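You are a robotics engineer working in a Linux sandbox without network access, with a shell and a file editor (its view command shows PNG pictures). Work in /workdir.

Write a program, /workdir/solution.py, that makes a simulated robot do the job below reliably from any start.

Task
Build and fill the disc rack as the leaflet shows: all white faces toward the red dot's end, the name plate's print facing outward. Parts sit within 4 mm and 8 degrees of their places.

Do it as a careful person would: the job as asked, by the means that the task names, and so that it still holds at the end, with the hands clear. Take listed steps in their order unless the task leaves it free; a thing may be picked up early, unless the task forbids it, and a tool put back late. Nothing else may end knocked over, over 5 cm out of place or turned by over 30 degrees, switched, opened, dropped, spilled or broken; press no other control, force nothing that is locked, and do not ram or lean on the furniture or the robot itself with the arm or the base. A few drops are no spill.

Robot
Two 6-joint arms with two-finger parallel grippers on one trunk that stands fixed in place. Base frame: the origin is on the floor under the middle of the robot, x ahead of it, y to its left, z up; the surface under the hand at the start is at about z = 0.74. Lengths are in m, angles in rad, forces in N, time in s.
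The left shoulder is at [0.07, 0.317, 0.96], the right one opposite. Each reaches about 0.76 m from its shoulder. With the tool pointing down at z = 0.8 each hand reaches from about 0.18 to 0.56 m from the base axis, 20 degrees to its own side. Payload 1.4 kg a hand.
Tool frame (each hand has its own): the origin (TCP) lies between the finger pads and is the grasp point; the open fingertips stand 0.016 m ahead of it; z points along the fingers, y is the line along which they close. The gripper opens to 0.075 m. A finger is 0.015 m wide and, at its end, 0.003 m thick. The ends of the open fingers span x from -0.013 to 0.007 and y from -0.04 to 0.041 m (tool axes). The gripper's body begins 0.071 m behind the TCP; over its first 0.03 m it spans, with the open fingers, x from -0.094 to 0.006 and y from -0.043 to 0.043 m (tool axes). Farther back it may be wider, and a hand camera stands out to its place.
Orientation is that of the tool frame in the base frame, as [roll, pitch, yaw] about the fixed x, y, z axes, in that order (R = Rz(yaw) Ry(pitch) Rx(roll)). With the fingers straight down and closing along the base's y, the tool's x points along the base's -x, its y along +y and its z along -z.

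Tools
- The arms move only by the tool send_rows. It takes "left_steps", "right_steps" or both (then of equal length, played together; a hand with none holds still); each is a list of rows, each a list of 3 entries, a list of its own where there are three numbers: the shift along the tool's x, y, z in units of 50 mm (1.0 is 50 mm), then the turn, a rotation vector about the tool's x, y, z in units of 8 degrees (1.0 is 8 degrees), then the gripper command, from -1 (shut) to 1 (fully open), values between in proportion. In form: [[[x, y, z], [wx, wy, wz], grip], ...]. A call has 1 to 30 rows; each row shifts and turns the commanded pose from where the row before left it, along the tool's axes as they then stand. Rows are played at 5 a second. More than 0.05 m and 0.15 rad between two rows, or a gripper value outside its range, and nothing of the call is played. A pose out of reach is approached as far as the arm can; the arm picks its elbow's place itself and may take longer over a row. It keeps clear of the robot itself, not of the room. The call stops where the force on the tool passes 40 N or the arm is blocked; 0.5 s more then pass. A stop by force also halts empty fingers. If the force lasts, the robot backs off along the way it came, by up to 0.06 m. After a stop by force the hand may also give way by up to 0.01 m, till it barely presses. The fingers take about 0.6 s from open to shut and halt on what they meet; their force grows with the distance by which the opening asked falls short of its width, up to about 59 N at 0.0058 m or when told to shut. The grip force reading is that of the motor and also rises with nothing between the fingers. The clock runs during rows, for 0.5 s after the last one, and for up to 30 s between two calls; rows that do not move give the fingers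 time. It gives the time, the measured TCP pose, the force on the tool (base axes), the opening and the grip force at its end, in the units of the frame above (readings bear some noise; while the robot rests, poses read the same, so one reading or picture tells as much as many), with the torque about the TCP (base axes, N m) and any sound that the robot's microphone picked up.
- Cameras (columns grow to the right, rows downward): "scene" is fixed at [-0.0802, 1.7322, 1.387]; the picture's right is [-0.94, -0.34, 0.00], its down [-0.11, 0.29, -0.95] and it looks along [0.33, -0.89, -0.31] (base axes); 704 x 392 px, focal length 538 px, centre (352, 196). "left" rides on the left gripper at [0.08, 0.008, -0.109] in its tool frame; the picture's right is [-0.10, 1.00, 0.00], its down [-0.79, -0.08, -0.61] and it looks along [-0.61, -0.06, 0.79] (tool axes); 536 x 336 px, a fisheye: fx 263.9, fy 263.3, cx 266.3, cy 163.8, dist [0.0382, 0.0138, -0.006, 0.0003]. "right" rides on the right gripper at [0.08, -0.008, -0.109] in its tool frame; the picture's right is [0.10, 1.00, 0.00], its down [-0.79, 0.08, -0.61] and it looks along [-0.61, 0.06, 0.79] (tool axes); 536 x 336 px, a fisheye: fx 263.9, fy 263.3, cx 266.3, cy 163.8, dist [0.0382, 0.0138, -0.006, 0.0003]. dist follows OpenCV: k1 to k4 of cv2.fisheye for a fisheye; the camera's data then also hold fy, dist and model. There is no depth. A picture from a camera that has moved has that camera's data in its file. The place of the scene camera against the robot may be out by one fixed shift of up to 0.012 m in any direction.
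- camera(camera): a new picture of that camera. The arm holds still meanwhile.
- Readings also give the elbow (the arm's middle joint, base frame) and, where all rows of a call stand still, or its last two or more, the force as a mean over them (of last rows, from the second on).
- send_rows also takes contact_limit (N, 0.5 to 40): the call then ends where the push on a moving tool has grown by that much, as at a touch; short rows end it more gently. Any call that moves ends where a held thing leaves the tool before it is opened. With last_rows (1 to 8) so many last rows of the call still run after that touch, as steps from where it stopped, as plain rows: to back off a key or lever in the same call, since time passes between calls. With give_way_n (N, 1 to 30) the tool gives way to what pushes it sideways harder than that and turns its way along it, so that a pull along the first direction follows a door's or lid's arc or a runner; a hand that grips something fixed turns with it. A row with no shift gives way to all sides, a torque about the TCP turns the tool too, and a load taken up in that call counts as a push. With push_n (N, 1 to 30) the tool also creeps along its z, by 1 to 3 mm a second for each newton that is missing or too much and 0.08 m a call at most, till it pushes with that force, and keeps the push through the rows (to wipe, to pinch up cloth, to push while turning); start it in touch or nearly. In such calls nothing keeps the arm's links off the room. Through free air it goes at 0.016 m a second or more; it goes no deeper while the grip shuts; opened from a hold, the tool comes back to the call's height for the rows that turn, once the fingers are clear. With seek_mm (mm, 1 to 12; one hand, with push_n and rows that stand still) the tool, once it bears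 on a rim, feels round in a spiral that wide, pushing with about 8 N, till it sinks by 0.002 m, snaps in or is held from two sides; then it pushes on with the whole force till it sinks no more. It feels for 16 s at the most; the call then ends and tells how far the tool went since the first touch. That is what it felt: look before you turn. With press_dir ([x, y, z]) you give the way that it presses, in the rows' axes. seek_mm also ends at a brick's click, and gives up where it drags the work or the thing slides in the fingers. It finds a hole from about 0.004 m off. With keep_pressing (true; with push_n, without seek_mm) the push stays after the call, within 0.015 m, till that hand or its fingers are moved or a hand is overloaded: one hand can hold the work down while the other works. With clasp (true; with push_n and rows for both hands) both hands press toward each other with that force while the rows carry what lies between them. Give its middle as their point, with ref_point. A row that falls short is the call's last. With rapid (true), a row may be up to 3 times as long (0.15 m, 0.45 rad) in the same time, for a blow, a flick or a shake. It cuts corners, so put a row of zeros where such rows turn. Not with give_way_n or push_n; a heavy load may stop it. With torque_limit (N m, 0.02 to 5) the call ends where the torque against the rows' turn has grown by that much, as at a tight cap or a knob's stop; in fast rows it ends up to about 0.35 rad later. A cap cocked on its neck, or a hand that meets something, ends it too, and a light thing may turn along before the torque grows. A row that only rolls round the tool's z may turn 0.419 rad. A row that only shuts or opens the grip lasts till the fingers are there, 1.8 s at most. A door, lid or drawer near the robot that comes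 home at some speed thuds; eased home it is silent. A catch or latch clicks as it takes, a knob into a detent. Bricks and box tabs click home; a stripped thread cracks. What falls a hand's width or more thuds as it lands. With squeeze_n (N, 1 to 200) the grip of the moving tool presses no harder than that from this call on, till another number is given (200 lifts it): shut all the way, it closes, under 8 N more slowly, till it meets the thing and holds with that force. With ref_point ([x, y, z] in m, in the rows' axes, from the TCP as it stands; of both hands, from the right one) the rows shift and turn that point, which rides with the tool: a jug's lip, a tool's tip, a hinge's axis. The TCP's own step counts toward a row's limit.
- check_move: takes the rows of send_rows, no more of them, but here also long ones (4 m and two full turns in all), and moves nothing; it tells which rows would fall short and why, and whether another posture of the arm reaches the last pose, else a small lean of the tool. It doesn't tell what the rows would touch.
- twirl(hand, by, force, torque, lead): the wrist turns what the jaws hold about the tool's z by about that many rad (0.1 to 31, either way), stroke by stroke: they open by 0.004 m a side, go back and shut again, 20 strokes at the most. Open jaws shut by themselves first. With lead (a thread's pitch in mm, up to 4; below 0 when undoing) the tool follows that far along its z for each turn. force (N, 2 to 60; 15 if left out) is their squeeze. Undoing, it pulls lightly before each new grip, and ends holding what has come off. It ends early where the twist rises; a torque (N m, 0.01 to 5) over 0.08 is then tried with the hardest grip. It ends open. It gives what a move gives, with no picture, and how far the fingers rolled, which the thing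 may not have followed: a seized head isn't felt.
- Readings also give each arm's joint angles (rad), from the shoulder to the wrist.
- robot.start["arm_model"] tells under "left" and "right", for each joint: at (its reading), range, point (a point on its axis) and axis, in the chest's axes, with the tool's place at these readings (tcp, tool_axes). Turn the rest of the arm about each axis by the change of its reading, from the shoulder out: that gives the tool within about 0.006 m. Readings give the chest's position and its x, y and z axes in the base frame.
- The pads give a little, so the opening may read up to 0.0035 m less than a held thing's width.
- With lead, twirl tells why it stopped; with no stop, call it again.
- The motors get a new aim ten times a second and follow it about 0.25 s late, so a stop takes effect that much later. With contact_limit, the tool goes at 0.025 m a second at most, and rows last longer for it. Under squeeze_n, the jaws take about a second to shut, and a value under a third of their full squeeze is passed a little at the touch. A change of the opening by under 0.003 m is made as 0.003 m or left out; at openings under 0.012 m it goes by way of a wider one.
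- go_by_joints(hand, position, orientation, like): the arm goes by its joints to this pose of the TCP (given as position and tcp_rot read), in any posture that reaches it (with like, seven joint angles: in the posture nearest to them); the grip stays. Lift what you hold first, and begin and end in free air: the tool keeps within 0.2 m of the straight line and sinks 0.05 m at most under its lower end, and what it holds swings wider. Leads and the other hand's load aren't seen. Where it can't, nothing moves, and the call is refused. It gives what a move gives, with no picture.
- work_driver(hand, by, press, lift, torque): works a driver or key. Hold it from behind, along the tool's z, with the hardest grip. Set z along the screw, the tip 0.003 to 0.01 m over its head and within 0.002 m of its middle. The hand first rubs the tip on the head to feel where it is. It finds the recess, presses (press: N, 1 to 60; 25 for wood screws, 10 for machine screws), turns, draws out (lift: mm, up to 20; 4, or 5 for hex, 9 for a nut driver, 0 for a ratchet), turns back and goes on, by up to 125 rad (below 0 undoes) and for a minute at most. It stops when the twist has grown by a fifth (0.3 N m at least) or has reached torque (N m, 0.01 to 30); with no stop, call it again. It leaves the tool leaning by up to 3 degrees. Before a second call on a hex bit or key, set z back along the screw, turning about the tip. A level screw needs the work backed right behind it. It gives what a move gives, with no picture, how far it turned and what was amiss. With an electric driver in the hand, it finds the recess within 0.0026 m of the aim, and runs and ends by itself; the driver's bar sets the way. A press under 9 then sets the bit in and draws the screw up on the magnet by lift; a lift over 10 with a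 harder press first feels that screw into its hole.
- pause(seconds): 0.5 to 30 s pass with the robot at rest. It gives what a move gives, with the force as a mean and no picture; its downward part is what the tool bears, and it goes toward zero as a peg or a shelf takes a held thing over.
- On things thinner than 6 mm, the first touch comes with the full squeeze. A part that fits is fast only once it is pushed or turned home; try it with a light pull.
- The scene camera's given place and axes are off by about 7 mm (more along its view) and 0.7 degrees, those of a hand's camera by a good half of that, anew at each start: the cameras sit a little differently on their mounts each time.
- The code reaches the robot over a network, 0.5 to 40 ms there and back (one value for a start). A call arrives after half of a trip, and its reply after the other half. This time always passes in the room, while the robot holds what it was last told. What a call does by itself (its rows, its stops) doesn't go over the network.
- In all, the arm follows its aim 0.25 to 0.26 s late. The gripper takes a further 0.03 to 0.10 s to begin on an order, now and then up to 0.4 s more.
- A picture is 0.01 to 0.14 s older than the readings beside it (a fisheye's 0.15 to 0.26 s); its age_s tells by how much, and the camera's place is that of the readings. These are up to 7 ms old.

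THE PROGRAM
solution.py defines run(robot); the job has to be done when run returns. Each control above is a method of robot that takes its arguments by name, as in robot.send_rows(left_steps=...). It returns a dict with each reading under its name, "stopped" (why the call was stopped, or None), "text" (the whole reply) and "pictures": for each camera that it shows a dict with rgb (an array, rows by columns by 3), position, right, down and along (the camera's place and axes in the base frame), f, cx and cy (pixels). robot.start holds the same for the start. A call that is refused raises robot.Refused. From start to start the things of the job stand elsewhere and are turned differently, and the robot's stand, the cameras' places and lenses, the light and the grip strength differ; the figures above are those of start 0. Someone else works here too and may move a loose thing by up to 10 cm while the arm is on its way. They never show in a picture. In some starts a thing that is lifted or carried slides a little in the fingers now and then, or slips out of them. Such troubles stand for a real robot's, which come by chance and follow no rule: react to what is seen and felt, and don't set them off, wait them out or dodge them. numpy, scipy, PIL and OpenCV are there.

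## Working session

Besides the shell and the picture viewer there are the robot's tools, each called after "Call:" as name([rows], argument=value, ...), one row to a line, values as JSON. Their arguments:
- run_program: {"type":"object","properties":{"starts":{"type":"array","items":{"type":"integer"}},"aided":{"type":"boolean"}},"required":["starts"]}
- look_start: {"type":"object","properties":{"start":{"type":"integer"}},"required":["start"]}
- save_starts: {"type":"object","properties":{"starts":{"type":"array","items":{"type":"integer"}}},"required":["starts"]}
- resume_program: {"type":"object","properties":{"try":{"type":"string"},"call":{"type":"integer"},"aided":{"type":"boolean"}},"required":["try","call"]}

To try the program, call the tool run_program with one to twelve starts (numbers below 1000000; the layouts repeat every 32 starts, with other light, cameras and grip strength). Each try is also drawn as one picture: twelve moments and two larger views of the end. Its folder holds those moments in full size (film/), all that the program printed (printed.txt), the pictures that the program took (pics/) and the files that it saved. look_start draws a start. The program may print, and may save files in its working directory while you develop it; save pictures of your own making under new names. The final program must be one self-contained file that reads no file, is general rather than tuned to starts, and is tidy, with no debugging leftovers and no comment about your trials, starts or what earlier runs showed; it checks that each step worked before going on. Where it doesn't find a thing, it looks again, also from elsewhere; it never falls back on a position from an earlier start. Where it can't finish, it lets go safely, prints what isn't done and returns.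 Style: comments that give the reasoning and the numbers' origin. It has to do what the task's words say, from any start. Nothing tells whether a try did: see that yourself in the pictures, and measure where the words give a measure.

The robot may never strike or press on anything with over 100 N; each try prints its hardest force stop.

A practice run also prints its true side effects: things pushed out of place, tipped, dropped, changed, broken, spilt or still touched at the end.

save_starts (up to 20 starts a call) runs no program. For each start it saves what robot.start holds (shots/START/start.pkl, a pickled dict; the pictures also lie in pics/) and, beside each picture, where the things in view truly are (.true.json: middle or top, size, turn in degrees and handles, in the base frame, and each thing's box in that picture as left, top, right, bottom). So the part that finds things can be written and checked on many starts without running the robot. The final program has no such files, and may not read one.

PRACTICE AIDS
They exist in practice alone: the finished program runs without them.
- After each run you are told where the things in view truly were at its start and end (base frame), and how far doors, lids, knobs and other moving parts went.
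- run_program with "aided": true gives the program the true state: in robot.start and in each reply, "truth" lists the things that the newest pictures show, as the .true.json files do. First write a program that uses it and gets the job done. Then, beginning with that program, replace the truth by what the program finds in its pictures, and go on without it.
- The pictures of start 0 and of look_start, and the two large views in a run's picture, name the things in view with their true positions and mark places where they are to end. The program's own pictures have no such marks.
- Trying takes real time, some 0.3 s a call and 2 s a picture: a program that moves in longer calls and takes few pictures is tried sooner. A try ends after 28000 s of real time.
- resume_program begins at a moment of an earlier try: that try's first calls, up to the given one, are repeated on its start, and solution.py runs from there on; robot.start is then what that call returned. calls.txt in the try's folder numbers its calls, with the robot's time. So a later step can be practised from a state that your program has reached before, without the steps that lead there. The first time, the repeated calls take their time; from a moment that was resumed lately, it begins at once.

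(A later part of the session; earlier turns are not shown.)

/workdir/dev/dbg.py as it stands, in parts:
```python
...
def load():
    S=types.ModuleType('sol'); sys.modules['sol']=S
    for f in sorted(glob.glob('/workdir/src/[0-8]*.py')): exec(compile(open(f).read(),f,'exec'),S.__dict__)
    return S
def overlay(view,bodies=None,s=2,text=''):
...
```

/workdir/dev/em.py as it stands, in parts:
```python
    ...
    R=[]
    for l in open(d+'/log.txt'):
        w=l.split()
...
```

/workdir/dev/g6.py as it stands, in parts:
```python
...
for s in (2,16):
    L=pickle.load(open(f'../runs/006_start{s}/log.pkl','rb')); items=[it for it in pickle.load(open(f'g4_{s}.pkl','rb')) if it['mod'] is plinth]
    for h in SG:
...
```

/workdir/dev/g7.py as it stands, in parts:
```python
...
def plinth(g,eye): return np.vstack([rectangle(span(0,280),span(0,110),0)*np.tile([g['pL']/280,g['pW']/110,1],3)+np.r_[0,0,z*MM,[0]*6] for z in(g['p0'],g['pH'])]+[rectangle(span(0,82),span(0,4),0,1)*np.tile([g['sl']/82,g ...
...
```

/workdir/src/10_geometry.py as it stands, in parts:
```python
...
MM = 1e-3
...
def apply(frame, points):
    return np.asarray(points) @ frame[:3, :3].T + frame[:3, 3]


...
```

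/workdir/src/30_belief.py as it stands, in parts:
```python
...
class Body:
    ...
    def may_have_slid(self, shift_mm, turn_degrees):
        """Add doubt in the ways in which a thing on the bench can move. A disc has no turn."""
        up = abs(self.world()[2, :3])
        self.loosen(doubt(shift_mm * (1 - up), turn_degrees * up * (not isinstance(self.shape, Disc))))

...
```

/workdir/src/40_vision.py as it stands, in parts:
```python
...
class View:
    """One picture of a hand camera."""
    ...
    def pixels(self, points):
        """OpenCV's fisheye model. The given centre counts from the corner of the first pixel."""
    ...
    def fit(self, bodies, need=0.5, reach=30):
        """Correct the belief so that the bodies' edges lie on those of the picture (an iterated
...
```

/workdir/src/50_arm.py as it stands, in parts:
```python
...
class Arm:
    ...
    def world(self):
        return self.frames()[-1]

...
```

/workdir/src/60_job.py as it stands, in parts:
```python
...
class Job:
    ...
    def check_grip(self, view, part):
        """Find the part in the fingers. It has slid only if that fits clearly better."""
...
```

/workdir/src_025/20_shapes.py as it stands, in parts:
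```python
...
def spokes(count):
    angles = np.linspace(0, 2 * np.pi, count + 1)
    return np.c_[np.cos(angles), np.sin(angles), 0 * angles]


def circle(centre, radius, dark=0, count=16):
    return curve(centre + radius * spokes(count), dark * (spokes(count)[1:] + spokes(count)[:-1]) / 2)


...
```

View /workdir/v/m.png

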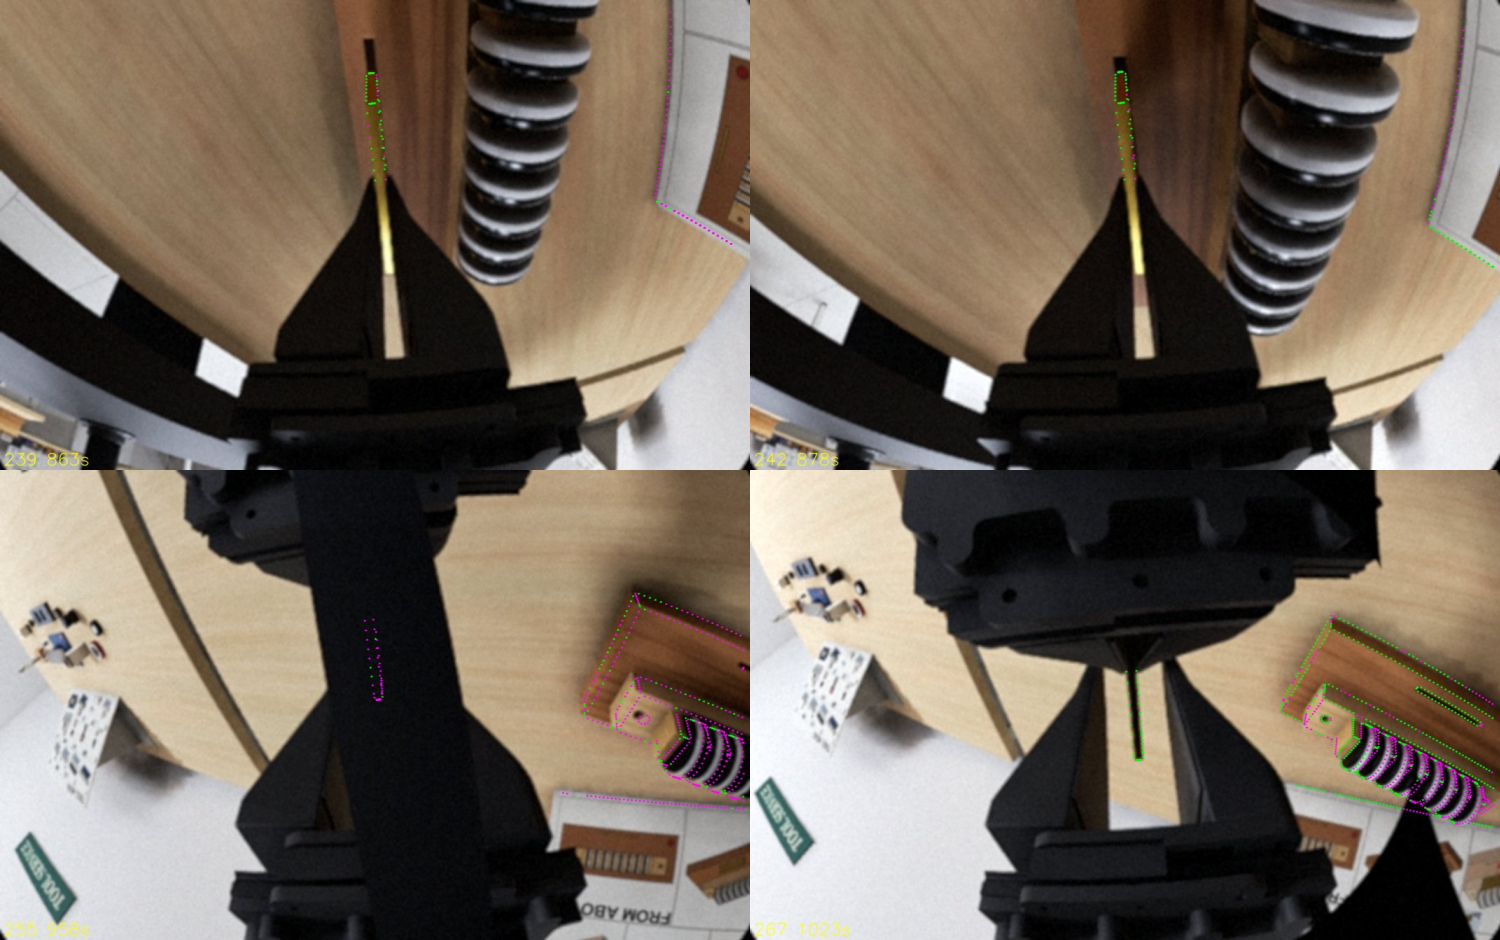

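```bash
cd /workdir/dev && grep -hE " (A|R) rail" ../runs/027_start178/log.txt | sed 's/\[/ /g; s/\]/ /g' | awk '$4=="A"{printf "(%s %s %s y%s) ",$6,$7,$8,$11}' | cut -c1-1500; echo; grep -HE " C rail" ../runs/02*/log.txt | sed 's/\[/ /g; s/\]/ /g; s/..\/runs\///; s/\/log.txt//; s/_start/_/' | awk '{split($1,a,":"); printf "%s(%.1f %.1f y%.1f) ",a[1],$6,$7,$11}'; echo; cat > pg.py <<'E'
from dbg import *
S=load(); from sol import *
T=[]
for run,n in (('027_start178',29),('027_start178',34),('027_start178',41)):
    arm,pic=pickle.load(open(f'/workdir/runs/{run}/ov/{n:03d}.pkl','rb')); job=arm.belief.job
    v=View(arm.camera,pic); job.plinth.may_have_slid(.7,.2); v.fit([job.plinth]); job.check_grip(v,job.rail)
    im=overlay(v,[job.plinth,job.rail],s=6)
    row=[]
    for x in(-104,104):
        for b,y,zs,c in((job.plinth,18,(28,42),(0,255,255)),):
            for z in zs:
                for p in v.pixels(apply(b.world(),(3*spokes(12)+(x,y,z))*MM)): cv2.circle(im,tuple(((p+.5)*6).astype(int)),1,c,-1)
        c=((v.pixels(apply(job.plinth.world(),np.array([x*1.1,18,35])*MM))+.5)*6).astype(int)
        row.append(cv2.getRectSubPix(im,(760,380),tuple(map(float,c))))
    T.append(np.hstack(row))
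cv2.imwrite('/workdir/v/m.png',np.vstack(T))
E
python pg.py
```

```text
(-1.07 1.58 -1.15 y0.75) (-0.54 5.04 -0.04 y0.46) (1.16 2.17 0.01 y0.37) (1.64 5.67 0.03 y0.41) (-0. 4.48 -0.02 y0.07) (1.96 7.08 0.14 y0.39) (0.24 3.72 0.3 y0.2) (0.69 2.68 0.58 y0.31) (1.18 7.78 0.12 y-0.33) (-0.83 2.41 0.4 y0.46) (0.68 6.23 0.04 y0.33) (1.41 4.11 -0.1 y0.13) (0.74 5.93 -0.05 y0.37) (2.27 3.69 -0.08 y0.48) (0.31 2.86 0.61 y-0.01) (-2.28 2.59 0.24 y0.16) (4.5 5.44 0.12 y-0.05) (1.51 5.94 0.7 y-0.48) (-0.41 4.82 0.51 y0.08) (1.65 3.26 0.82 y0.) (1.62 5.06 -0.04 y0.44) (-1.08 3.51 0.71 y0.15) (2.35 6.86 0.14 y-0.) (1.61 7.3 0.16 y-0.03) (-1.26 3.6 0.84 y-0.34) (1.71 3.73 0.39 y0.05) (1.95 3.66 0.14 y0.34) (0.74 3.25 -0.05 y-0.28) (-0.06 2.76 0.65 y-0.07) (-0.9 1.03 0.9 y-0.1) (-0.22 2.91 0.37 y0.02) (1.21 2.79 0.46 y0.05) (1.44 5.47 0.52 y0.36) (0.18 3.91 0.81 y0.13) (-0.3 5.88 0.1 y0.14) (1.55 3.13 0.39 y-0.23) (2.4 4.8 0.04 y-0.52) (0.46 2.39 0.45 y-0.14) (2.53 3.97 -0.01 y-0.13) (2.19 4.23 0.96 y0.21) (1.72 5.28 0.1 y-0.17) (1.25 4.35 0.21 y-0.17) (-0.91 4.98 1.37 y-0.11) (2.26 4.08 0.25 y-0.17) (-1.57 3.57 0.91 y-0.07) (3.47 4.81 0.04 y0.17) (0.84 3.31 0.27 y-0.15) (0.7 3.52 0.39 y-0.13) (1.77 5.15 0.09 y-0.43) (2.1 3.87 0.67 y0.05) (-0.87 8.96 0.09 y0.56) (-1.27 0.37 -0.75 y0.21) (0.45 2.96 -0.11 y0.07) (0.05 3.08 0.15 y0.36) (0.17 3.06 -0.03 y-0.02) (0.28 2.74 0.26 y0.04) (1.22 2.54 0.03 y0.3) (0.47 1.81 0.29 y-0.07) (1.45 5.79 0.17 y0.05) (1.38 4.16 0.01 y0.24) (1.42 7.63 0.06 y0.37) (0.27 2.67 0.06 y0.5) (-0.47 4.64 -0.01 y0.04) (-0.7 7.74 0.13 y-0.28)

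021_50(-2.9 0.6 y0.6) 021_67(0.1 0.6 y-0.1) 021_68(-0.7 0.1 y-0.2) 021_70(0.2 -0.0 y-0.1) 021_71(-0.4 -0.1 y0.1) 021_72(0.0 -0.4 y-0.0) 021_73(0.1 0.7 y-0.5) 021_73(-0.2 -0.7 y-0.1) 021_74(0.1 0.6 y0.0) 021_75(0.1 0.5 y0.1) 021_77(-0.4 0.5 y0.1) 021_81(-0.0 0.6 y0.1) 021_84(-0.0 0.1 y0.2) 023_105(0.1 0.2 y-0.2) 023_114(-2.5 0.5 y0.8) 023_116(-1.0 -0.2 y-0.0) 023_99(-0.1 0.4 y-0.1) 023_99(-0.2 0.6 y-0.1) 025_128(-0.8 0.6 y-0.1) 025_131(0.1 0.6 y-0.0) 025_132(-0.2 0.4 y-0.1) 025_133(-1.5 -0.7 y-0.0) 025_135(-1.8 -0.5 y-0.1) 025_136(-0.3 -0.4 y-0.0) 025_137(0.3 -0.2 y0.0) 025_139(0.1 0.4 y-0.1) 025_143(0.2 -0.0 y-0.1) 025_146(-3.1 0.6 y0.7) 025_147(0.3 -0.1 y-0.2) 025_148(-0.5 0.4 y0.2) 027_129(0.1 0.0 y-0.3) 027_130(0.1 1.4 y-0.6) 027_130(0.2 1.4 y-0.5) 027_130(-0.4 -0.1 y0.1) 027_134(-0.2 0.2 y-0.0) 027_138(-0.2 -0.3 y0.0) 027_140(-0.3 -0.1 y-0.1) 027_141(-0.6 0.6 y0.0) 027_142(0.0 -0.1 y-0.1) 027_145(-0.1 -0.2 y0.1) 027_149(-0.1 -0.1 y-0.3) 027_164(-0.5 0.2 y-0.1) 027_165(-0.3 0.3 y0.0) 
```

View /workdir/v/m.png

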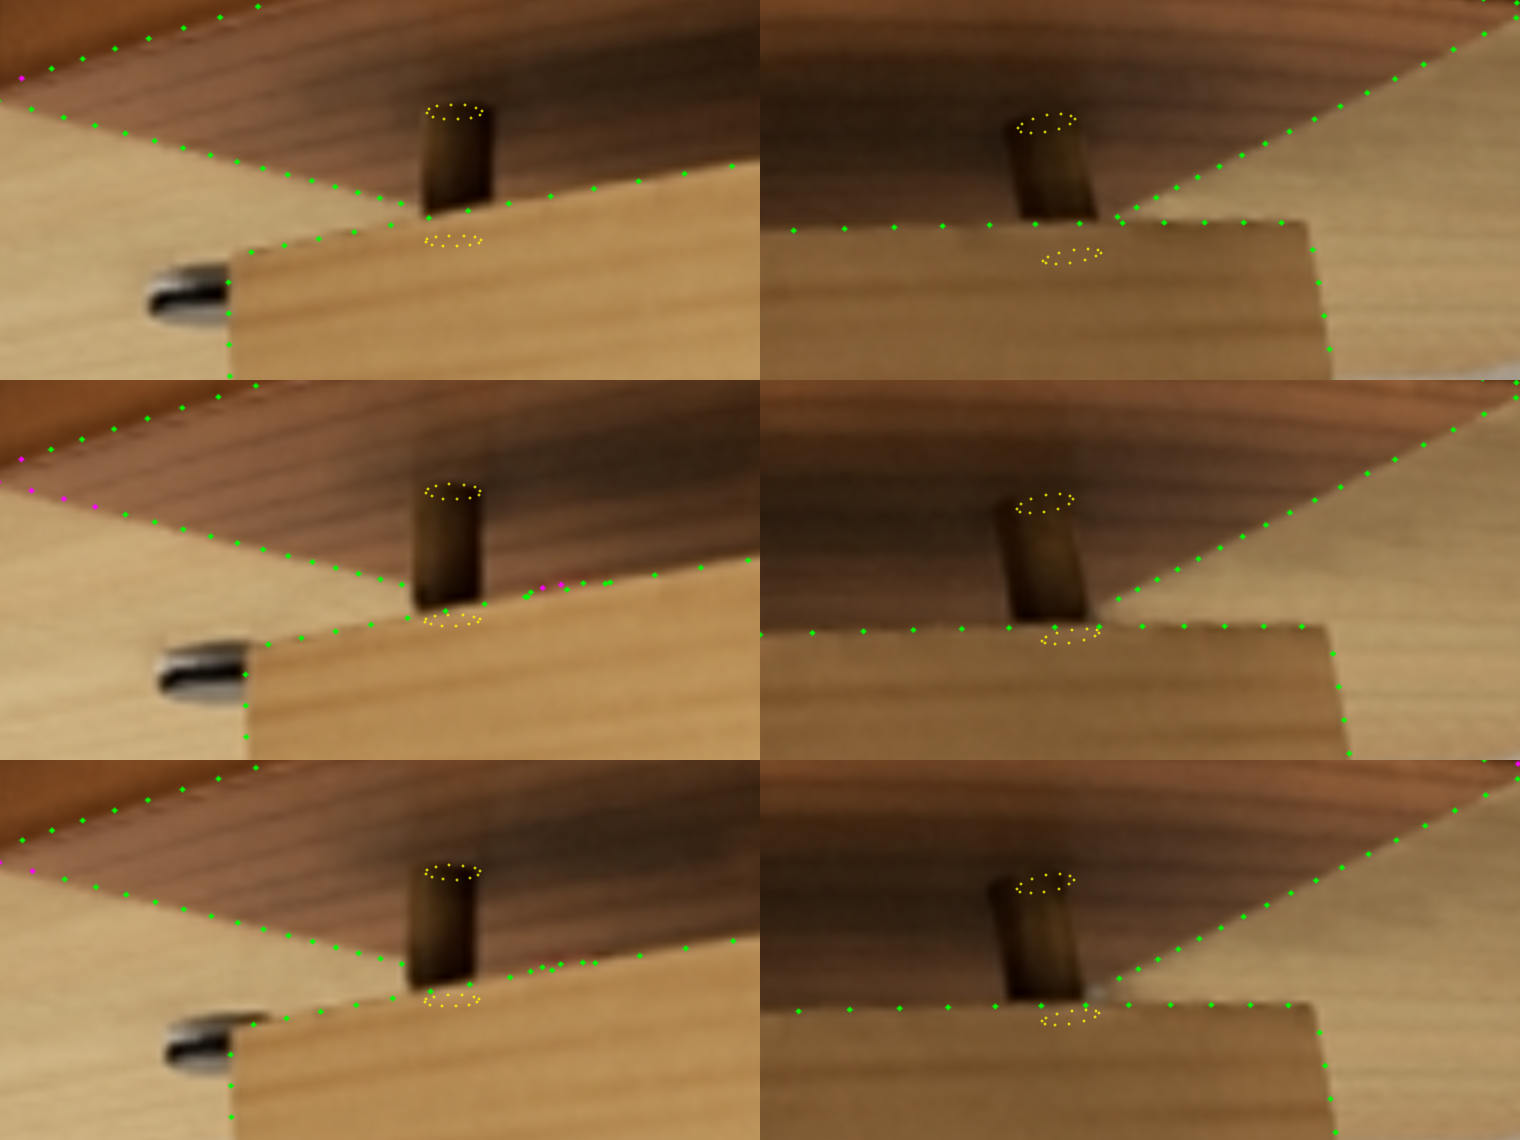

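```bash
cd /workdir && wc -l src/*.py && cat src/0*.py src/10_geometry.py src/20_shapes.py src/30_belief.py
```

```text
  143 src/10_geometry.py
  303 src/20_shapes.py
  118 src/30_belief.py
  308 src/40_vision.py
   97 src/45_parts.py
  210 src/50_arm.py
  148 src/55_plan.py
  541 src/60_job.py
   41 src/90_dev.py
 1909 total
"""Build and fill the disc rack in the leaflet's order: rail, dividers, discs, name plate.

The parts fit with about a millimetre of play, while the arms' readings are out by several
millimetres and degrees. So every grasp and every insertion is aimed through the hand camera:
edge models of the parts are fitted to the picture, and one Kalman filter turns these fits into
the places of the parts and the errors of the arms. The last millimetre is found by touch.

Poses are 4 x 4 matrices. Lengths are in metres and angles in radians, unless written with MM
or DEG. The parts' sizes were measured in hand camera pictures.
"""
from functools import cached_property
from itertools import product
from types import SimpleNamespace

import cv2
import numpy as np
from scipy.spatial import ConvexHull
from scipy.spatial.transform import Rotation

MM = 1e-3
DEG = np.pi / 180
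TABLE = 0.74  # height of the bench, from the robot's description
FOCUS = 264  # pixels a radian in the hand cameras, likewise
X, Y, Z = np.eye(3)


class Setback(Exception):
    """A step did not work out; the text says what was seen or felt."""


# ---------------------------------------------------------------------------------------------
# Poses
# ---------------------------------------------------------------------------------------------

def pose(rotation, place):
    matrix = np.eye(4)
    matrix[:3, :3], matrix[:3, 3] = rotation, place
    return matrix


def shift(x=0.0, y=0.0, z=0.0):
    return pose(np.eye(3), (x, y, z))


def turn(vector):
    return pose(cv2.Rodrigues(np.asarray(vector, float))[0], 0)


def turn_of(frame):
    return Rotation.from_matrix(frame[:3, :3]).as_rotvec()


def inverse(frame):
    return pose(frame[:3, :3].T, -frame[:3, :3].T @ frame[:3, 3])


def apply(frame, points):
    return np.asarray(points) @ frame[:3, :3].T + frame[:3, 3]


def length(vectors):
    return np.linalg.norm(vectors, axis=-1)


def unit(vector):
    return vector / length(vector)


def bearing(vector):
    return np.arctan2(vector[1], vector[0])


def blend(start, end, share):
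    """The pose that lies this share of the straight way from start to end."""
    step = inverse(start) @ end
    return start @ shift(*step[:3, 3] * share) @ turn(turn_of(step) * share)


# The middle of the fingertips' end faces in the tool frame (robot's description; the faces
# span x from -2 to 7 mm, and from there a heel slopes back at 45 degrees).
FINGERTIP = np.array([2.5, 0, 16]) * MM


def hand_at(tip, yaw=0.0, pitch=0.0, lean=0.0):
    """The tool pose with the fingertips at tip. Without angles the fingers point down and close
    along y; pitch swings them toward +x about the closing line, lean tilts that line."""
    return (shift(*tip) @ turn(Z * yaw) @ turn(X * lean) @ turn(Y * (np.pi - pitch))
            @ shift(*-FINGERTIP))


def apart(tool, other):
    """How far the fingertips of two tool poses are apart, as one length. The way in which they
    close counts fully, as it needs to be the most exact; a degree counts as a millimetre."""
    step = inverse(tool @ shift(*FINGERTIP)) @ other @ shift(*FINGERTIP)
    return max(length(step[:3, 3] * (0.6, 1, 0.5)), length(turn_of(step)) * MM / DEG)


# ---------------------------------------------------------------------------------------------
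# Kinematics, with the link lengths and joint ranges of robot.start["arm_model"]
# ---------------------------------------------------------------------------------------------

SHOULDER, UPPER_ARM, FOREARM, WRIST = 0.02, 0.264, 0.2523, 0.074
WRIST_TO_TOOL = shift(0.044, 0, 0.1663)
JOINT_AXES = np.array([Z, Y, Y, Y, X, Z])
# The elbow is counted from the stretched arm, and kept 0.45 rad bent. The rest would gain only
# 13 mm of reach, and there the joints' friction reads as a force that can stop the arm in free air.
JOINT_MIN = np.array([-2.58, -1.535, 0.45, -1.295, -1.535, -2.059])
JOINT_MAX = np.array([2.58, 2.059, 2.814, 1.775, 1.535, 2.059])
LINKS = [shift(), shift(SHOULDER), shift(z=UPPER_ARM), shift(z=FOREARM), shift(z=WRIST), shift()]


def chain(base, joints):
    """The frames of the six joints, and last that of the tool."""
    frames = [shift(*base)]
    for link, axis, angle in zip(LINKS, JOINT_AXES, joints):
        frames.append(frames[-1] @ link @ turn(axis * angle))
    return frames[1:] + [frames[-1] @ WRIST_TO_TOOL]


def joint_twists(frames):
    """A column for each joint of a chain: the speed that it gives the origin, then its spin."""
    frames = np.array(frames[:6])
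    axes = np.einsum("nij,nj->ni", frames[:, :3, :3], JOINT_AXES)
    return np.c_[np.cross(frames[:, :3, 3], axes), axes].T


def joints_for(base, tool, bent=0.0):
    """The joint angles for a tool pose, whether in range or not. The elbow stays this far bent,
    and the arm then points at a pose that is too far."""
    wrist = (tool @ inverse(WRIST_TO_TOOL))[:3, 3] - base
    swing = bearing(wrist)
    local = turn(-Z * swing) @ tool
    slope = np.arctan2(local[0, 2], local[2, 2]) % (2 * np.pi)
    out = length(wrist[:2]) - SHOULDER - WRIST * np.sin(slope)
    up = wrist[2] - WRIST * np.cos(slope)
    cosine = (out ** 2 + up ** 2 - UPPER_ARM ** 2 - FOREARM ** 2) / (2 * UPPER_ARM * FOREARM)
    elbow = np.arccos(np.clip(cosine, -1, np.cos(bent)))
    shoulder = np.arctan2(out, up) - np.arctan2(FOREARM * np.sin(elbow),
                                                UPPER_ARM + FOREARM * np.cos(elbow))
    return np.array([swing, shoulder, elbow, slope - shoulder - elbow,
                     -np.arcsin(np.clip(local[1, 2], -1, 1)), np.arctan2(local[1, 0], local[1, 1])])


# ---------------------------------------------------------------------------------------------
# Shapes. All figures of this section are millimetres. An edge is a run of samples, each a row
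# of: its point, the stretch of edge that it stands for, and the direction toward the brighter
# side (zero where that depends on the light).
# ---------------------------------------------------------------------------------------------

class Solid:
    """A convex piece of a thing: it hides what is behind it, and the hands keep off it."""

    def __init__(self, corners):
        self.corners = np.array(corners, float) * MM
        self.extent = np.ptp(self.corners, axis=0).max()
        self.planes = np.unique(ConvexHull(self.corners).equations.round(6), axis=0)

    def heights(self, points):
        """How far the points lie outside each face."""
        return points @ self.planes[:, :3].T + self.planes[:, 3]

    def hides(self, points, eye, grown):
        near, far = self.heights(points) - grown, self.heights(eye) - grown
        drop = near - far + 1e-12
        enters = np.where(drop > 0, near / drop, 0).max(1, initial=0)
        leaves = np.where(drop < 0, near / drop, 1).min(1, initial=1)
        return enters < leaves


def box(xs, ys, zs):
    return Solid(list(product(xs, ys, zs)))


def span(middle, width):
    return middle - width / 2, middle + width / 2


def curve(points, bright=0.0):
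    points = np.asarray(points, float) * MM
    middles = (points[1:] + points[:-1]) / 2
    return np.hstack([middles, np.diff(points, axis=0), np.broadcast_to(bright, middles.shape)])


def line(start, end, bright=0.0):
    """Samples about 4 mm apart; the blurred last millimetre at each corner is left out."""
    start, way = np.array(start, float), np.subtract(end, start)
    inset = min(0.2, 1 / length(way))
    shares = np.linspace(inset, 1 - inset, 4 + int(length(way) / 5))
    return curve(start + shares[:, None] * way, bright)


def rectangle(xs, ys, z, dark=0):
    """A level outline; dark = 1 where its inside is always the darker side."""
    return np.vstack([line((xs[0], y, z), (xs[1], y, z), Y * s * dark) for s, y in zip((-1, 1), ys)]
                     + [line((x, ys[0], z), (x, ys[1], z), X * s * dark) for s, x in zip((-1, 1), xs)])


def box_edges(xs, ys, zs):
    return np.vstack([rectangle(xs, ys, z) for z in zs]
                     + [line((x, y, zs[0]), (x, y, zs[1])) for x, y in product(xs, ys)])


def spokes(count):
    angles = np.linspace(0, 2 * np.pi, count + 1)
    return np.c_[np.cos(angles), np.sin(angles), 0 * angles]


def circle(centre, radius, dark=0, count=16):
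    return curve(centre + radius * spokes(count), dark * (spokes(count)[1:] + spokes(count)[:-1]) / 2)


def silhouette(rim, facing, eye):
    """Of a rim that is dark inside, the part that stands against the background; facing is 1 for
    a top rim and -1 for a bottom one. Where two faces of one dull colour meet, nothing shows."""
    toward = eye - rim[:, :3]
    return rim[((toward * rim[:, 6:]).sum(1) > 0) != (toward[:, 2] * facing > 0)]


def patch(xs, ys):
    """Points that fill a rectangle, for the plan views by which lost things are found."""
    return np.array(list(product(np.arange(xs[0], xs[1] + 0.1, 2), np.arange(ys[0], ys[1] + 0.1, 2))))


def surround(half_x, half_y):
    points = patch(span(0, 2 * half_x + 32), span(0, 2 * half_y + 32))
    return points[(abs(points) > [half_x + 4, half_y + 4]).any(1)]


class Shape:
    """solids and outline describe a thing; the rest tells how to find it. Seen from above at the
    given height, it shows its tint at the points inside and not at those outside. Of the places
    with this likeness, so many rivals are kept, this far apart. yaws are the turns worth trying,
    and stances the poses that look alike from above."""
    solids = []
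    likeness, rivals, apart = 0.4, 2, 40
    proof = 0.6  # the share of its edges that must show; at a wrong place up to half of them do
    sight = 1000  # from how far away it can be told from other things
    deck = 0  # the height of a flat top on which a dropped part can come to lie
    grown = -0.2  # solids are taken a hair smaller when hiding, or they'd hide their own edges

    def edges(self, eye):
        return self.outline

    @cached_property
    def points(self):
        """Points all over the thing, about 2 cm apart, which stand for it when room is sought."""
        points = np.vstack([(solid.corners[:, None] * share + solid.corners * (1 - share)).reshape(-1, 3)
                            for solid in self.solids
                            for share in np.linspace(0, 0.5, max(3, int(solid.extent / 0.035)))])
        return points[np.unique((points / (2.5 * MM)).round(), axis=0, return_index=True)[1]]

    def gaps(self, points):
        """How far the points are from the thing, up to 4 cm; below 0 inside it."""
        gaps = np.full(points.shape[:-1], 0.04)
        for solid in self.solids:
            near = ((points > solid.corners.min(0) - 0.04) & (points < solid.corners.max(0) + 0.04)).all(-1)
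            gaps[near] = np.minimum(gaps[near], solid.heights(points[near]).max(1))
        return gaps


class Plinth(Shape):
    """The red dot is at -x, the slot for the name plate at -y, which is outward."""
    solids = [box(span(0, 279.2), span(0, 109.2), (0, 27.4))] + [
        box(span(x, 6), span(18, 6), (27, 42)) for x in (-104, 104)]
    outline = np.vstack([box_edges(span(0, 279.2), span(0, 109.2), (0.4, 27.4)),
                         rectangle(span(0, 82), span(-42, 5), 28, dark=1),
                         circle((-123, -36, 28), 8.2)])
    tint, height, yaws = "red", 22, range(0, 180, 6)
    inside, outside = patch(span(0, 272), span(0, 104)), surround(140, 55)
    stances = [turn(Z * 0), turn(Z * np.pi)]
    deck = 28


PITCH = 19.5  # of the rail's pockets, and so of the gaps between the dividers
POCKETS = PITCH * np.arange(-3, 4)
GAPS = PITCH * np.arange(-3.5, 4)


def pocket_edges(x):
    """A pocket is 9 by 31 mm; the ribs beside it are hollowed to cradle a disc."""
    ys = np.linspace(-13.5, 13.5, 9)
    zs = 41.5 - np.sqrt(22.5 ** 2 - ys ** 2)
    return np.vstack([curve(np.c_[0 * ys + x + s * 4.5, ys, zs], X * s) for s in (-1, 1)]
                     + [line((x - 4.5, s * 15.5, 24), (x + 4.5, s * 15.5, 24), Y * s) for s in (-1, 1)])


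class Rail(Shape):
    solids = ([box(span(0, 235.5), span(s * 17.6, 4.2), (0, 23.7)) for s in (-1, 1)]
              + [box(span(s * 96, 43.5), span(0, 39.5), (0, 23.7)) for s in (-1, 1)]
              + [box(span(s * 79, 8.6), span(0, 30), (23, 47.6)) for s in (-1, 1)])
    outline = np.vstack([box_edges(span(0, 235.5), span(0, 39.5), (0.2, 23.7))]
                        + [box_edges(span(s * 79, 8.6), span(0, 30), (22, 47.6)) for s in (-1, 1)]
                        + [circle((s * 104, 0, 24), 4.7, dark=1, count=10) for s in (-1, 1)]
                        + [pocket_edges(x) for x in POCKETS])
    solids.append(box(span(0, 148), span(0, 31), (0, 18.5)))  # the ribs, taken as one
    tint, height, yaws = "shade", 20, range(0, 180, 4)
    inside = np.vstack([patch(span(x, 4), span(0, 24)) for x in POCKETS])
    outside = np.vstack([patch(span(x, 4), span(0, 24)) for x in GAPS[1:-1]])
    stances = [shift()]
    likeness, rivals, apart = 0.25, 4, 15


DIVIDER_HOMES = [(x, y, 27) for y in (-52.5, 13.5) for x in (-54, -18, 18, 54)][:7]
PLATE_HOME = (0, 67.5, 21)


class Holder(Shape):
    """The dark block in which the dividers and the name plate stand at first."""
    solids = [box(span(0, 160), span(0, 165), (0, 16))]
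    tint, height, yaws = "slate", 14, range(0, 90, 6)
    inside, outside = patch(span(0, 156), span(0, 156)), surround(82, 82)
    stances = [turn(Z * quarter * np.pi / 2) for quarter in range(4)]
    deck = 16
    pockets = ([rectangle(span(x, 10.3), span(y, 32.5), 16, dark=1) for x, y, _ in DIVIDER_HOMES]
               + [rectangle(span(0, 82.4), span(PLATE_HOME[1], 6.4), 16, dark=1)])

    def edges(self, eye):
        return np.vstack([silhouette(rectangle(span(0, 160), span(0, 165), z, dark=1), facing, eye)
                          for z, facing in ((0, -1), (16, 1))] + self.pockets)


def lying(size):
    """The poses of a flat part, thin along its x, that lies on either face."""
    return [shift(z=size[0] / 2) @ turn(Y * side * np.pi / 2) for side in (-1, 1)]


class Slab(Shape):
    """A divider or the name plate: origin in the middle, x through its thickness, z up as it is
    to stand. Bevels make it look smaller than it is."""
    tint, yaws = "edge", range(0, 180, 10)
    likeness, rivals, apart, sight, proof = 0.15, 10, 15, 450, 0.7

    def __init__(self, size, bevel):
        self.size = np.array(size) * MM
        self.solids = [box(*(span(0, s - bevel) for s in size))]
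        # Seen edge-on in the hand, only the short edges tell its height, so they are repeated.
        edges = box_edges(*(span(0, s - bevel) for s in size))
        self.outline = np.repeat(edges, np.where(edges[:, 3], round(24 / size[0]), 1), axis=0)
        self.height, self.stances = size[0], lying(self.size)[:1]
        self.inside, *beside = (rectangle(span(0, size[2] + more), span(0, size[1] + more), 0)[:, :2] / MM
                                for more in (0, 24, -12))
        self.outside = np.vstack(beside)


class Plate(Slab):
    """The print is on the face toward +x. It fills a band 60 mm long and 10 mm high."""
    ink, blank = (patch(span(0, 60), zs) for zs in ((-4, 2), (10, 12)))

    def __init__(self):
        super().__init__((4, 80, 30), bevel=0.3)
        self.stances = [turn(Z * yaw) @ stance for yaw in (0, np.pi) for stance in lying(self.size)]


class Disc(Shape):
    """Origin in the middle; the half toward +x is white, the other one black."""
    size = np.array([10, 44, 44]) * MM
    solids = [Solid(np.vstack([np.roll(21.8 * spokes(36) + Z * z, 1, 1) for z in (-4.8, 4.8)]))]
    tint, height, yaws = "grey", 7, [0]
    inside = np.vstack([r * spokes(2 * r)[:, :2] for r in range(3, 20, 2)])
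    outside = np.vstack([r * spokes(2 * r)[:, :2] for r in range(28, 37, 2)])
    stances = lying(size)
    rivals, sight = 12, 500

    def edges(self, eye):
        """Worked out with the disc's axis as z, and then turned round to x. Where half of the
        flank looks narrower than 1.5 pixels, its seam and its far rim merge into one edge."""
        def flank_wider(rim, pixels):
            toward = eye - rim[:, :3]
            return (toward * rim[:, 6:]).sum(1) * 5 * MM * FOCUS > pixels * length(toward) * abs(toward[:, 2])

        eye = np.roll(eye, -1)
        rims = []
        for facing in (-1, 1):
            rim = silhouette(circle(Z * 4.8 * facing, 21.9, dark=1, count=36), facing, eye)
            rims.append(rim if eye[2] * facing > 0 else rim[flank_wider(rim, 1.5)])
        rims[1][:, 6:] = 0  # the white half may look lighter or darker than what is behind it
        seam = circle(0 * Z, 22.05, dark=1, count=36)
        seam = seam[flank_wider(seam, 0)]
        seam[:, 6:] = flank_wider(seam, 1.5)[:, None] * Z
        spread = np.arccos(min(1, 22 * MM / length(eye[:2])))
        flanks = [turn(Z * (bearing(eye) + side * spread))[:3, 0] * 22 for side in (-1, 1)]
        # Seen edge-on, only these two short lines tell the disc's height, so they count twice.
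        edges = np.vstack(rims + [seam] + [line(flank - 5 * Z, flank + 5 * Z) for flank in flanks] * 2)
        return np.roll(edges.reshape(-1, 3, 3), 1, 2).reshape(-1, 9)


class Leaflet(Shape):
    """An A3 sheet that leans back by 30 degrees on a flat foot, and faces the robot. The origin is
    the middle of its lower edge. Only the lower ends of its sides stand out against the bench; they
    alone tell how far along it stands, so they are repeated."""
    solids = [Solid([(x, y, z) for x in span(0, 420) for y, z in ((0, 3), (149, 260), (160, 3))]),
              box(span(0, 420), (0, 190), (0, 3))]
    outline = np.vstack([line((-210, 0, 3), (210, 0, 3))]
                        + [line((x, 0, 3), (x, 40, 72)) for x in span(0, 420)] * 4)
    tint, height, yaws = "grey", 3, range(-150, -29, 4)
    inside = patch(span(0, 412), (4, 14))
    borders = [patch(span(0, 412), (-12, -8))] + [patch(span(x, 30), (-10, 20)) for x in (-240, 240)]
    outside = np.vstack(borders)
    stances = [shift()]
    rivals, apart, proof = 12, 30, 0.75


class FullRack(Shape):
    """The room that the rail with its discs will take up, in the plinth's frame."""
    solids = [box(span(0, 170), span(18, 44), (0, 91)), box(span(0, 236), span(18, 40), (0, 52))]


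class Shelf(Shape):
    """The robot's own beam and the arms' feet on it, in the base frame, with the 12 mm by which
    the robot keeps its hands off them (as check_move tells). Those 12 mm hide nothing."""
    solids = [box((-82, 172), (-462, 462), (813, 907))] + [
        box((0, 180), span(y, 130), (880, 925)) for y in (-300, 300)]
    grown = -12


class Hand(Shape):
    """The gripper in the tool frame. BACK and HEEL trace a finger's outline as its own camera
    sees it (y counts from the pad); fitting them tells how the camera sits on its mount."""
    BACK = np.array([(6.8, 3.57, 10.1), (6.7, 4.84, 3.5), (6.55, 6.08, -2.65), (6.45, 7.35, -10.2),
                     (6.4, 9.88, -17.2), (6.4, 13.98, -26.65), (6.55, 17.3, -35.2),
                     (6.8, 20.4, -42.9), (7.2, 22.8, -50), (7.5, 23.7, -54.4), (7.9, 24.1, -58.6)])
    HEEL = np.array([(0.8, 0.57, 17.1), (-3, -0.32, 13.9), (-7.9, -0.24, 9.6), (-15.5, -0.06, 2.5),
                     (-24.5, 0.53, -6.7), (-33, 1.1, -16.3), (-41, 1.5, -26.3)])
    SECTIONS = [((-2, 7), 3, 16), ((-28, 7), 7.4, -10), ((-72, 8), 24, -55)]  # x, thickness, z
    CASING = [box((-94, 6), (-45, 45), (-105, -62)), box((-85, 0), (-40, 40), (-200, -105))]
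    CAMERA = Solid([(80 + 0.61 * back + 0.79 * up, y, -109 - 0.79 * back + 0.61 * up)
                    for back, up, y in product((4, 35), (-20, 20), (-30, 30))])
    grown = 1.5  # edges this near to the black fingers would be taken for the fingers' own

    def __init__(self, opening):
        self.half = opening / MM / 2
        self.fingers = [Solid([(x, side * (self.half + y), z) for xs, thick, z in pair
                               for x in xs for y in (0, thick)])
                        for pair in zip(self.SECTIONS, self.SECTIONS[1:]) for side in (-1, 1)]
        self.solids = self.fingers + self.CASING + [self.CAMERA]

    def edges(self, eye):
        runs = []
        for side in (-1, 1):
            end = np.array([(8.2, 0.3, 12.1), (8.2, 2.2, 12.1)])
            for trace, bright in ((self.BACK, Y * side), (self.HEEL, -Y * side), (end, Z)):
                trace = (trace + Y * self.half) * (1, side, 1)
                runs += [line(a, b, bright) for a, b in zip(trace, trace[1:])]
        return np.vstack(runs)


# ---------------------------------------------------------------------------------------------
# What is believed: the places of all things and the errors of the arms, with one covariance
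# ---------------------------------------------------------------------------------------------

def doubt(shifts, turns):
    """Standard deviations of a pose along and about its own axes, from mm and degrees."""
    return np.r_[np.ones(3) * shifts * MM, np.ones(3) * turns * DEG]


# The bench ahead of the robot, in cells that are small enough for a disc to cover several.
CELL = 0.02
BENCH = np.dstack([*np.mgrid[:40, -40:40] * CELL, np.full((40, 80), TABLE)])


class Belief:
    """Its members are bodies and arms. Each owns some slots of the covariance, and has a state
    and a method that corrects this state by a step in those slots."""

    def __init__(self):
        self.members = []
        self.covariance = np.zeros((0, 0))
        self.bare = np.zeros(BENCH.shape[:2], bool)  # where plain wood was seen last

    def enrol(self, member, count):
        member.belief = self
        member.slots = len(self.covariance) + np.arange(count)
        self.covariance = np.pad(self.covariance, (0, count))
        self.members.append(member)

    def loosen(self, slots, deviations, kept=1.0):
        """Keep this share of the slots' old errors, and add new ones."""
        self.covariance[:, slots] *= kept
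        self.covariance.T[:, slots] *= kept
        self.covariance[slots, slots] += np.square(deviations)

    def save(self):
        return [member.state for member in self.members], self.covariance.copy()

    def restore(self, saved, step=None):
        self.covariance = saved[1].copy()
        for member, state in zip(self.members, saved[0]):
            member.state = state
            if step is not None and state is not None:
                member.correct(step[member.slots])

    def bodies(self):
        return [m for m in self.members if isinstance(m, Body) and m.known()]

    def gaps(self, points, ignore):
        """How far each point is from the nearest known thing, up to 4 cm."""
        return np.min([body.shape.gaps(apply(inverse(body.world()), points))
                       for body in self.bodies() if body not in ignore], 0)

    def unhidden(self, points, eye, ignore=()):
        """Which points no known thing hides from the eye."""
        shown = np.ones(len(points), bool)
        for body in self.bodies():
            into = inverse(body.world())
            local, local_eye = apply(into, points), apply(into, eye)
            for solid in body.shape.solids * (body not in ignore):
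                if solid.heights(local_eye).max() > 8 * MM:  # else it is the camera's own housing
                    shown[shown] = ~solid.hides(local[shown], local_eye, body.shape.grown * MM)
        return shown


class Body:
    """A rigid thing. Its state is its pose in its parent (an arm, a body, or None for the room),
    or None while it is lost. Its sockets are the places (a parent and a pose) in which it may sit."""

    def __init__(self, belief, name, shape):
        self.name, self.shape = name, shape
        self.parent = self.state = self.last_seen = None
        self.sockets, self.fallen = [], False
        belief.enrol(self, 6)

    def put(self, parent, state, deviations=0.0):
        self.parent, self.state = parent, state
        self.belief.loosen(self.slots, deviations, kept=0.0)

    def lose(self):
        self.last_seen = self.world()
        self.put(None, None)

    def loosen(self, deviations):
        self.belief.loosen(self.slots, deviations)

    def may_have_slid(self, shift_mm, turn_degrees):
        """Add doubt in the ways in which a thing on the bench can move. A disc has no turn."""
        up = abs(self.world()[2, :3])
        self.loosen(doubt(shift_mm * (1 - up), turn_degrees * up * (not isinstance(self.shape, Disc))))

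    def correct(self, step):
        self.state = self.state @ shift(*step[:3]) @ turn(step[3:])

    def known(self):
        return self.state is not None and (not isinstance(self.parent, Body) or self.parent.known())

    def world(self):
        return self.state if self.parent is None else self.parent.world() @ self.state

    def twists(self):
        """How each slot of the belief moves the body: speed at the base's origin, then spin."""
        frame = self.world()
        axes = frame[:3, :3]
        twists = self.parent.twists() if self.parent else np.zeros((6, len(self.belief.covariance)))
        twists[:, self.slots] = np.block([[axes, np.cross(frame[:3, 3], axes.T).T], [0 * axes, axes]])
        return twists

    def root(self):
        """The thing on the bench in which the body sits, or the body itself."""
        return self.parent.root() if isinstance(self.parent, Body) else self

    def family(self):
        """The body with all that sits in it."""
        return [self] + [member for child in self.belief.bodies() if child.parent is self
                         for member in child.family()]

cat: 'src/0*.py': No such file or directory
```

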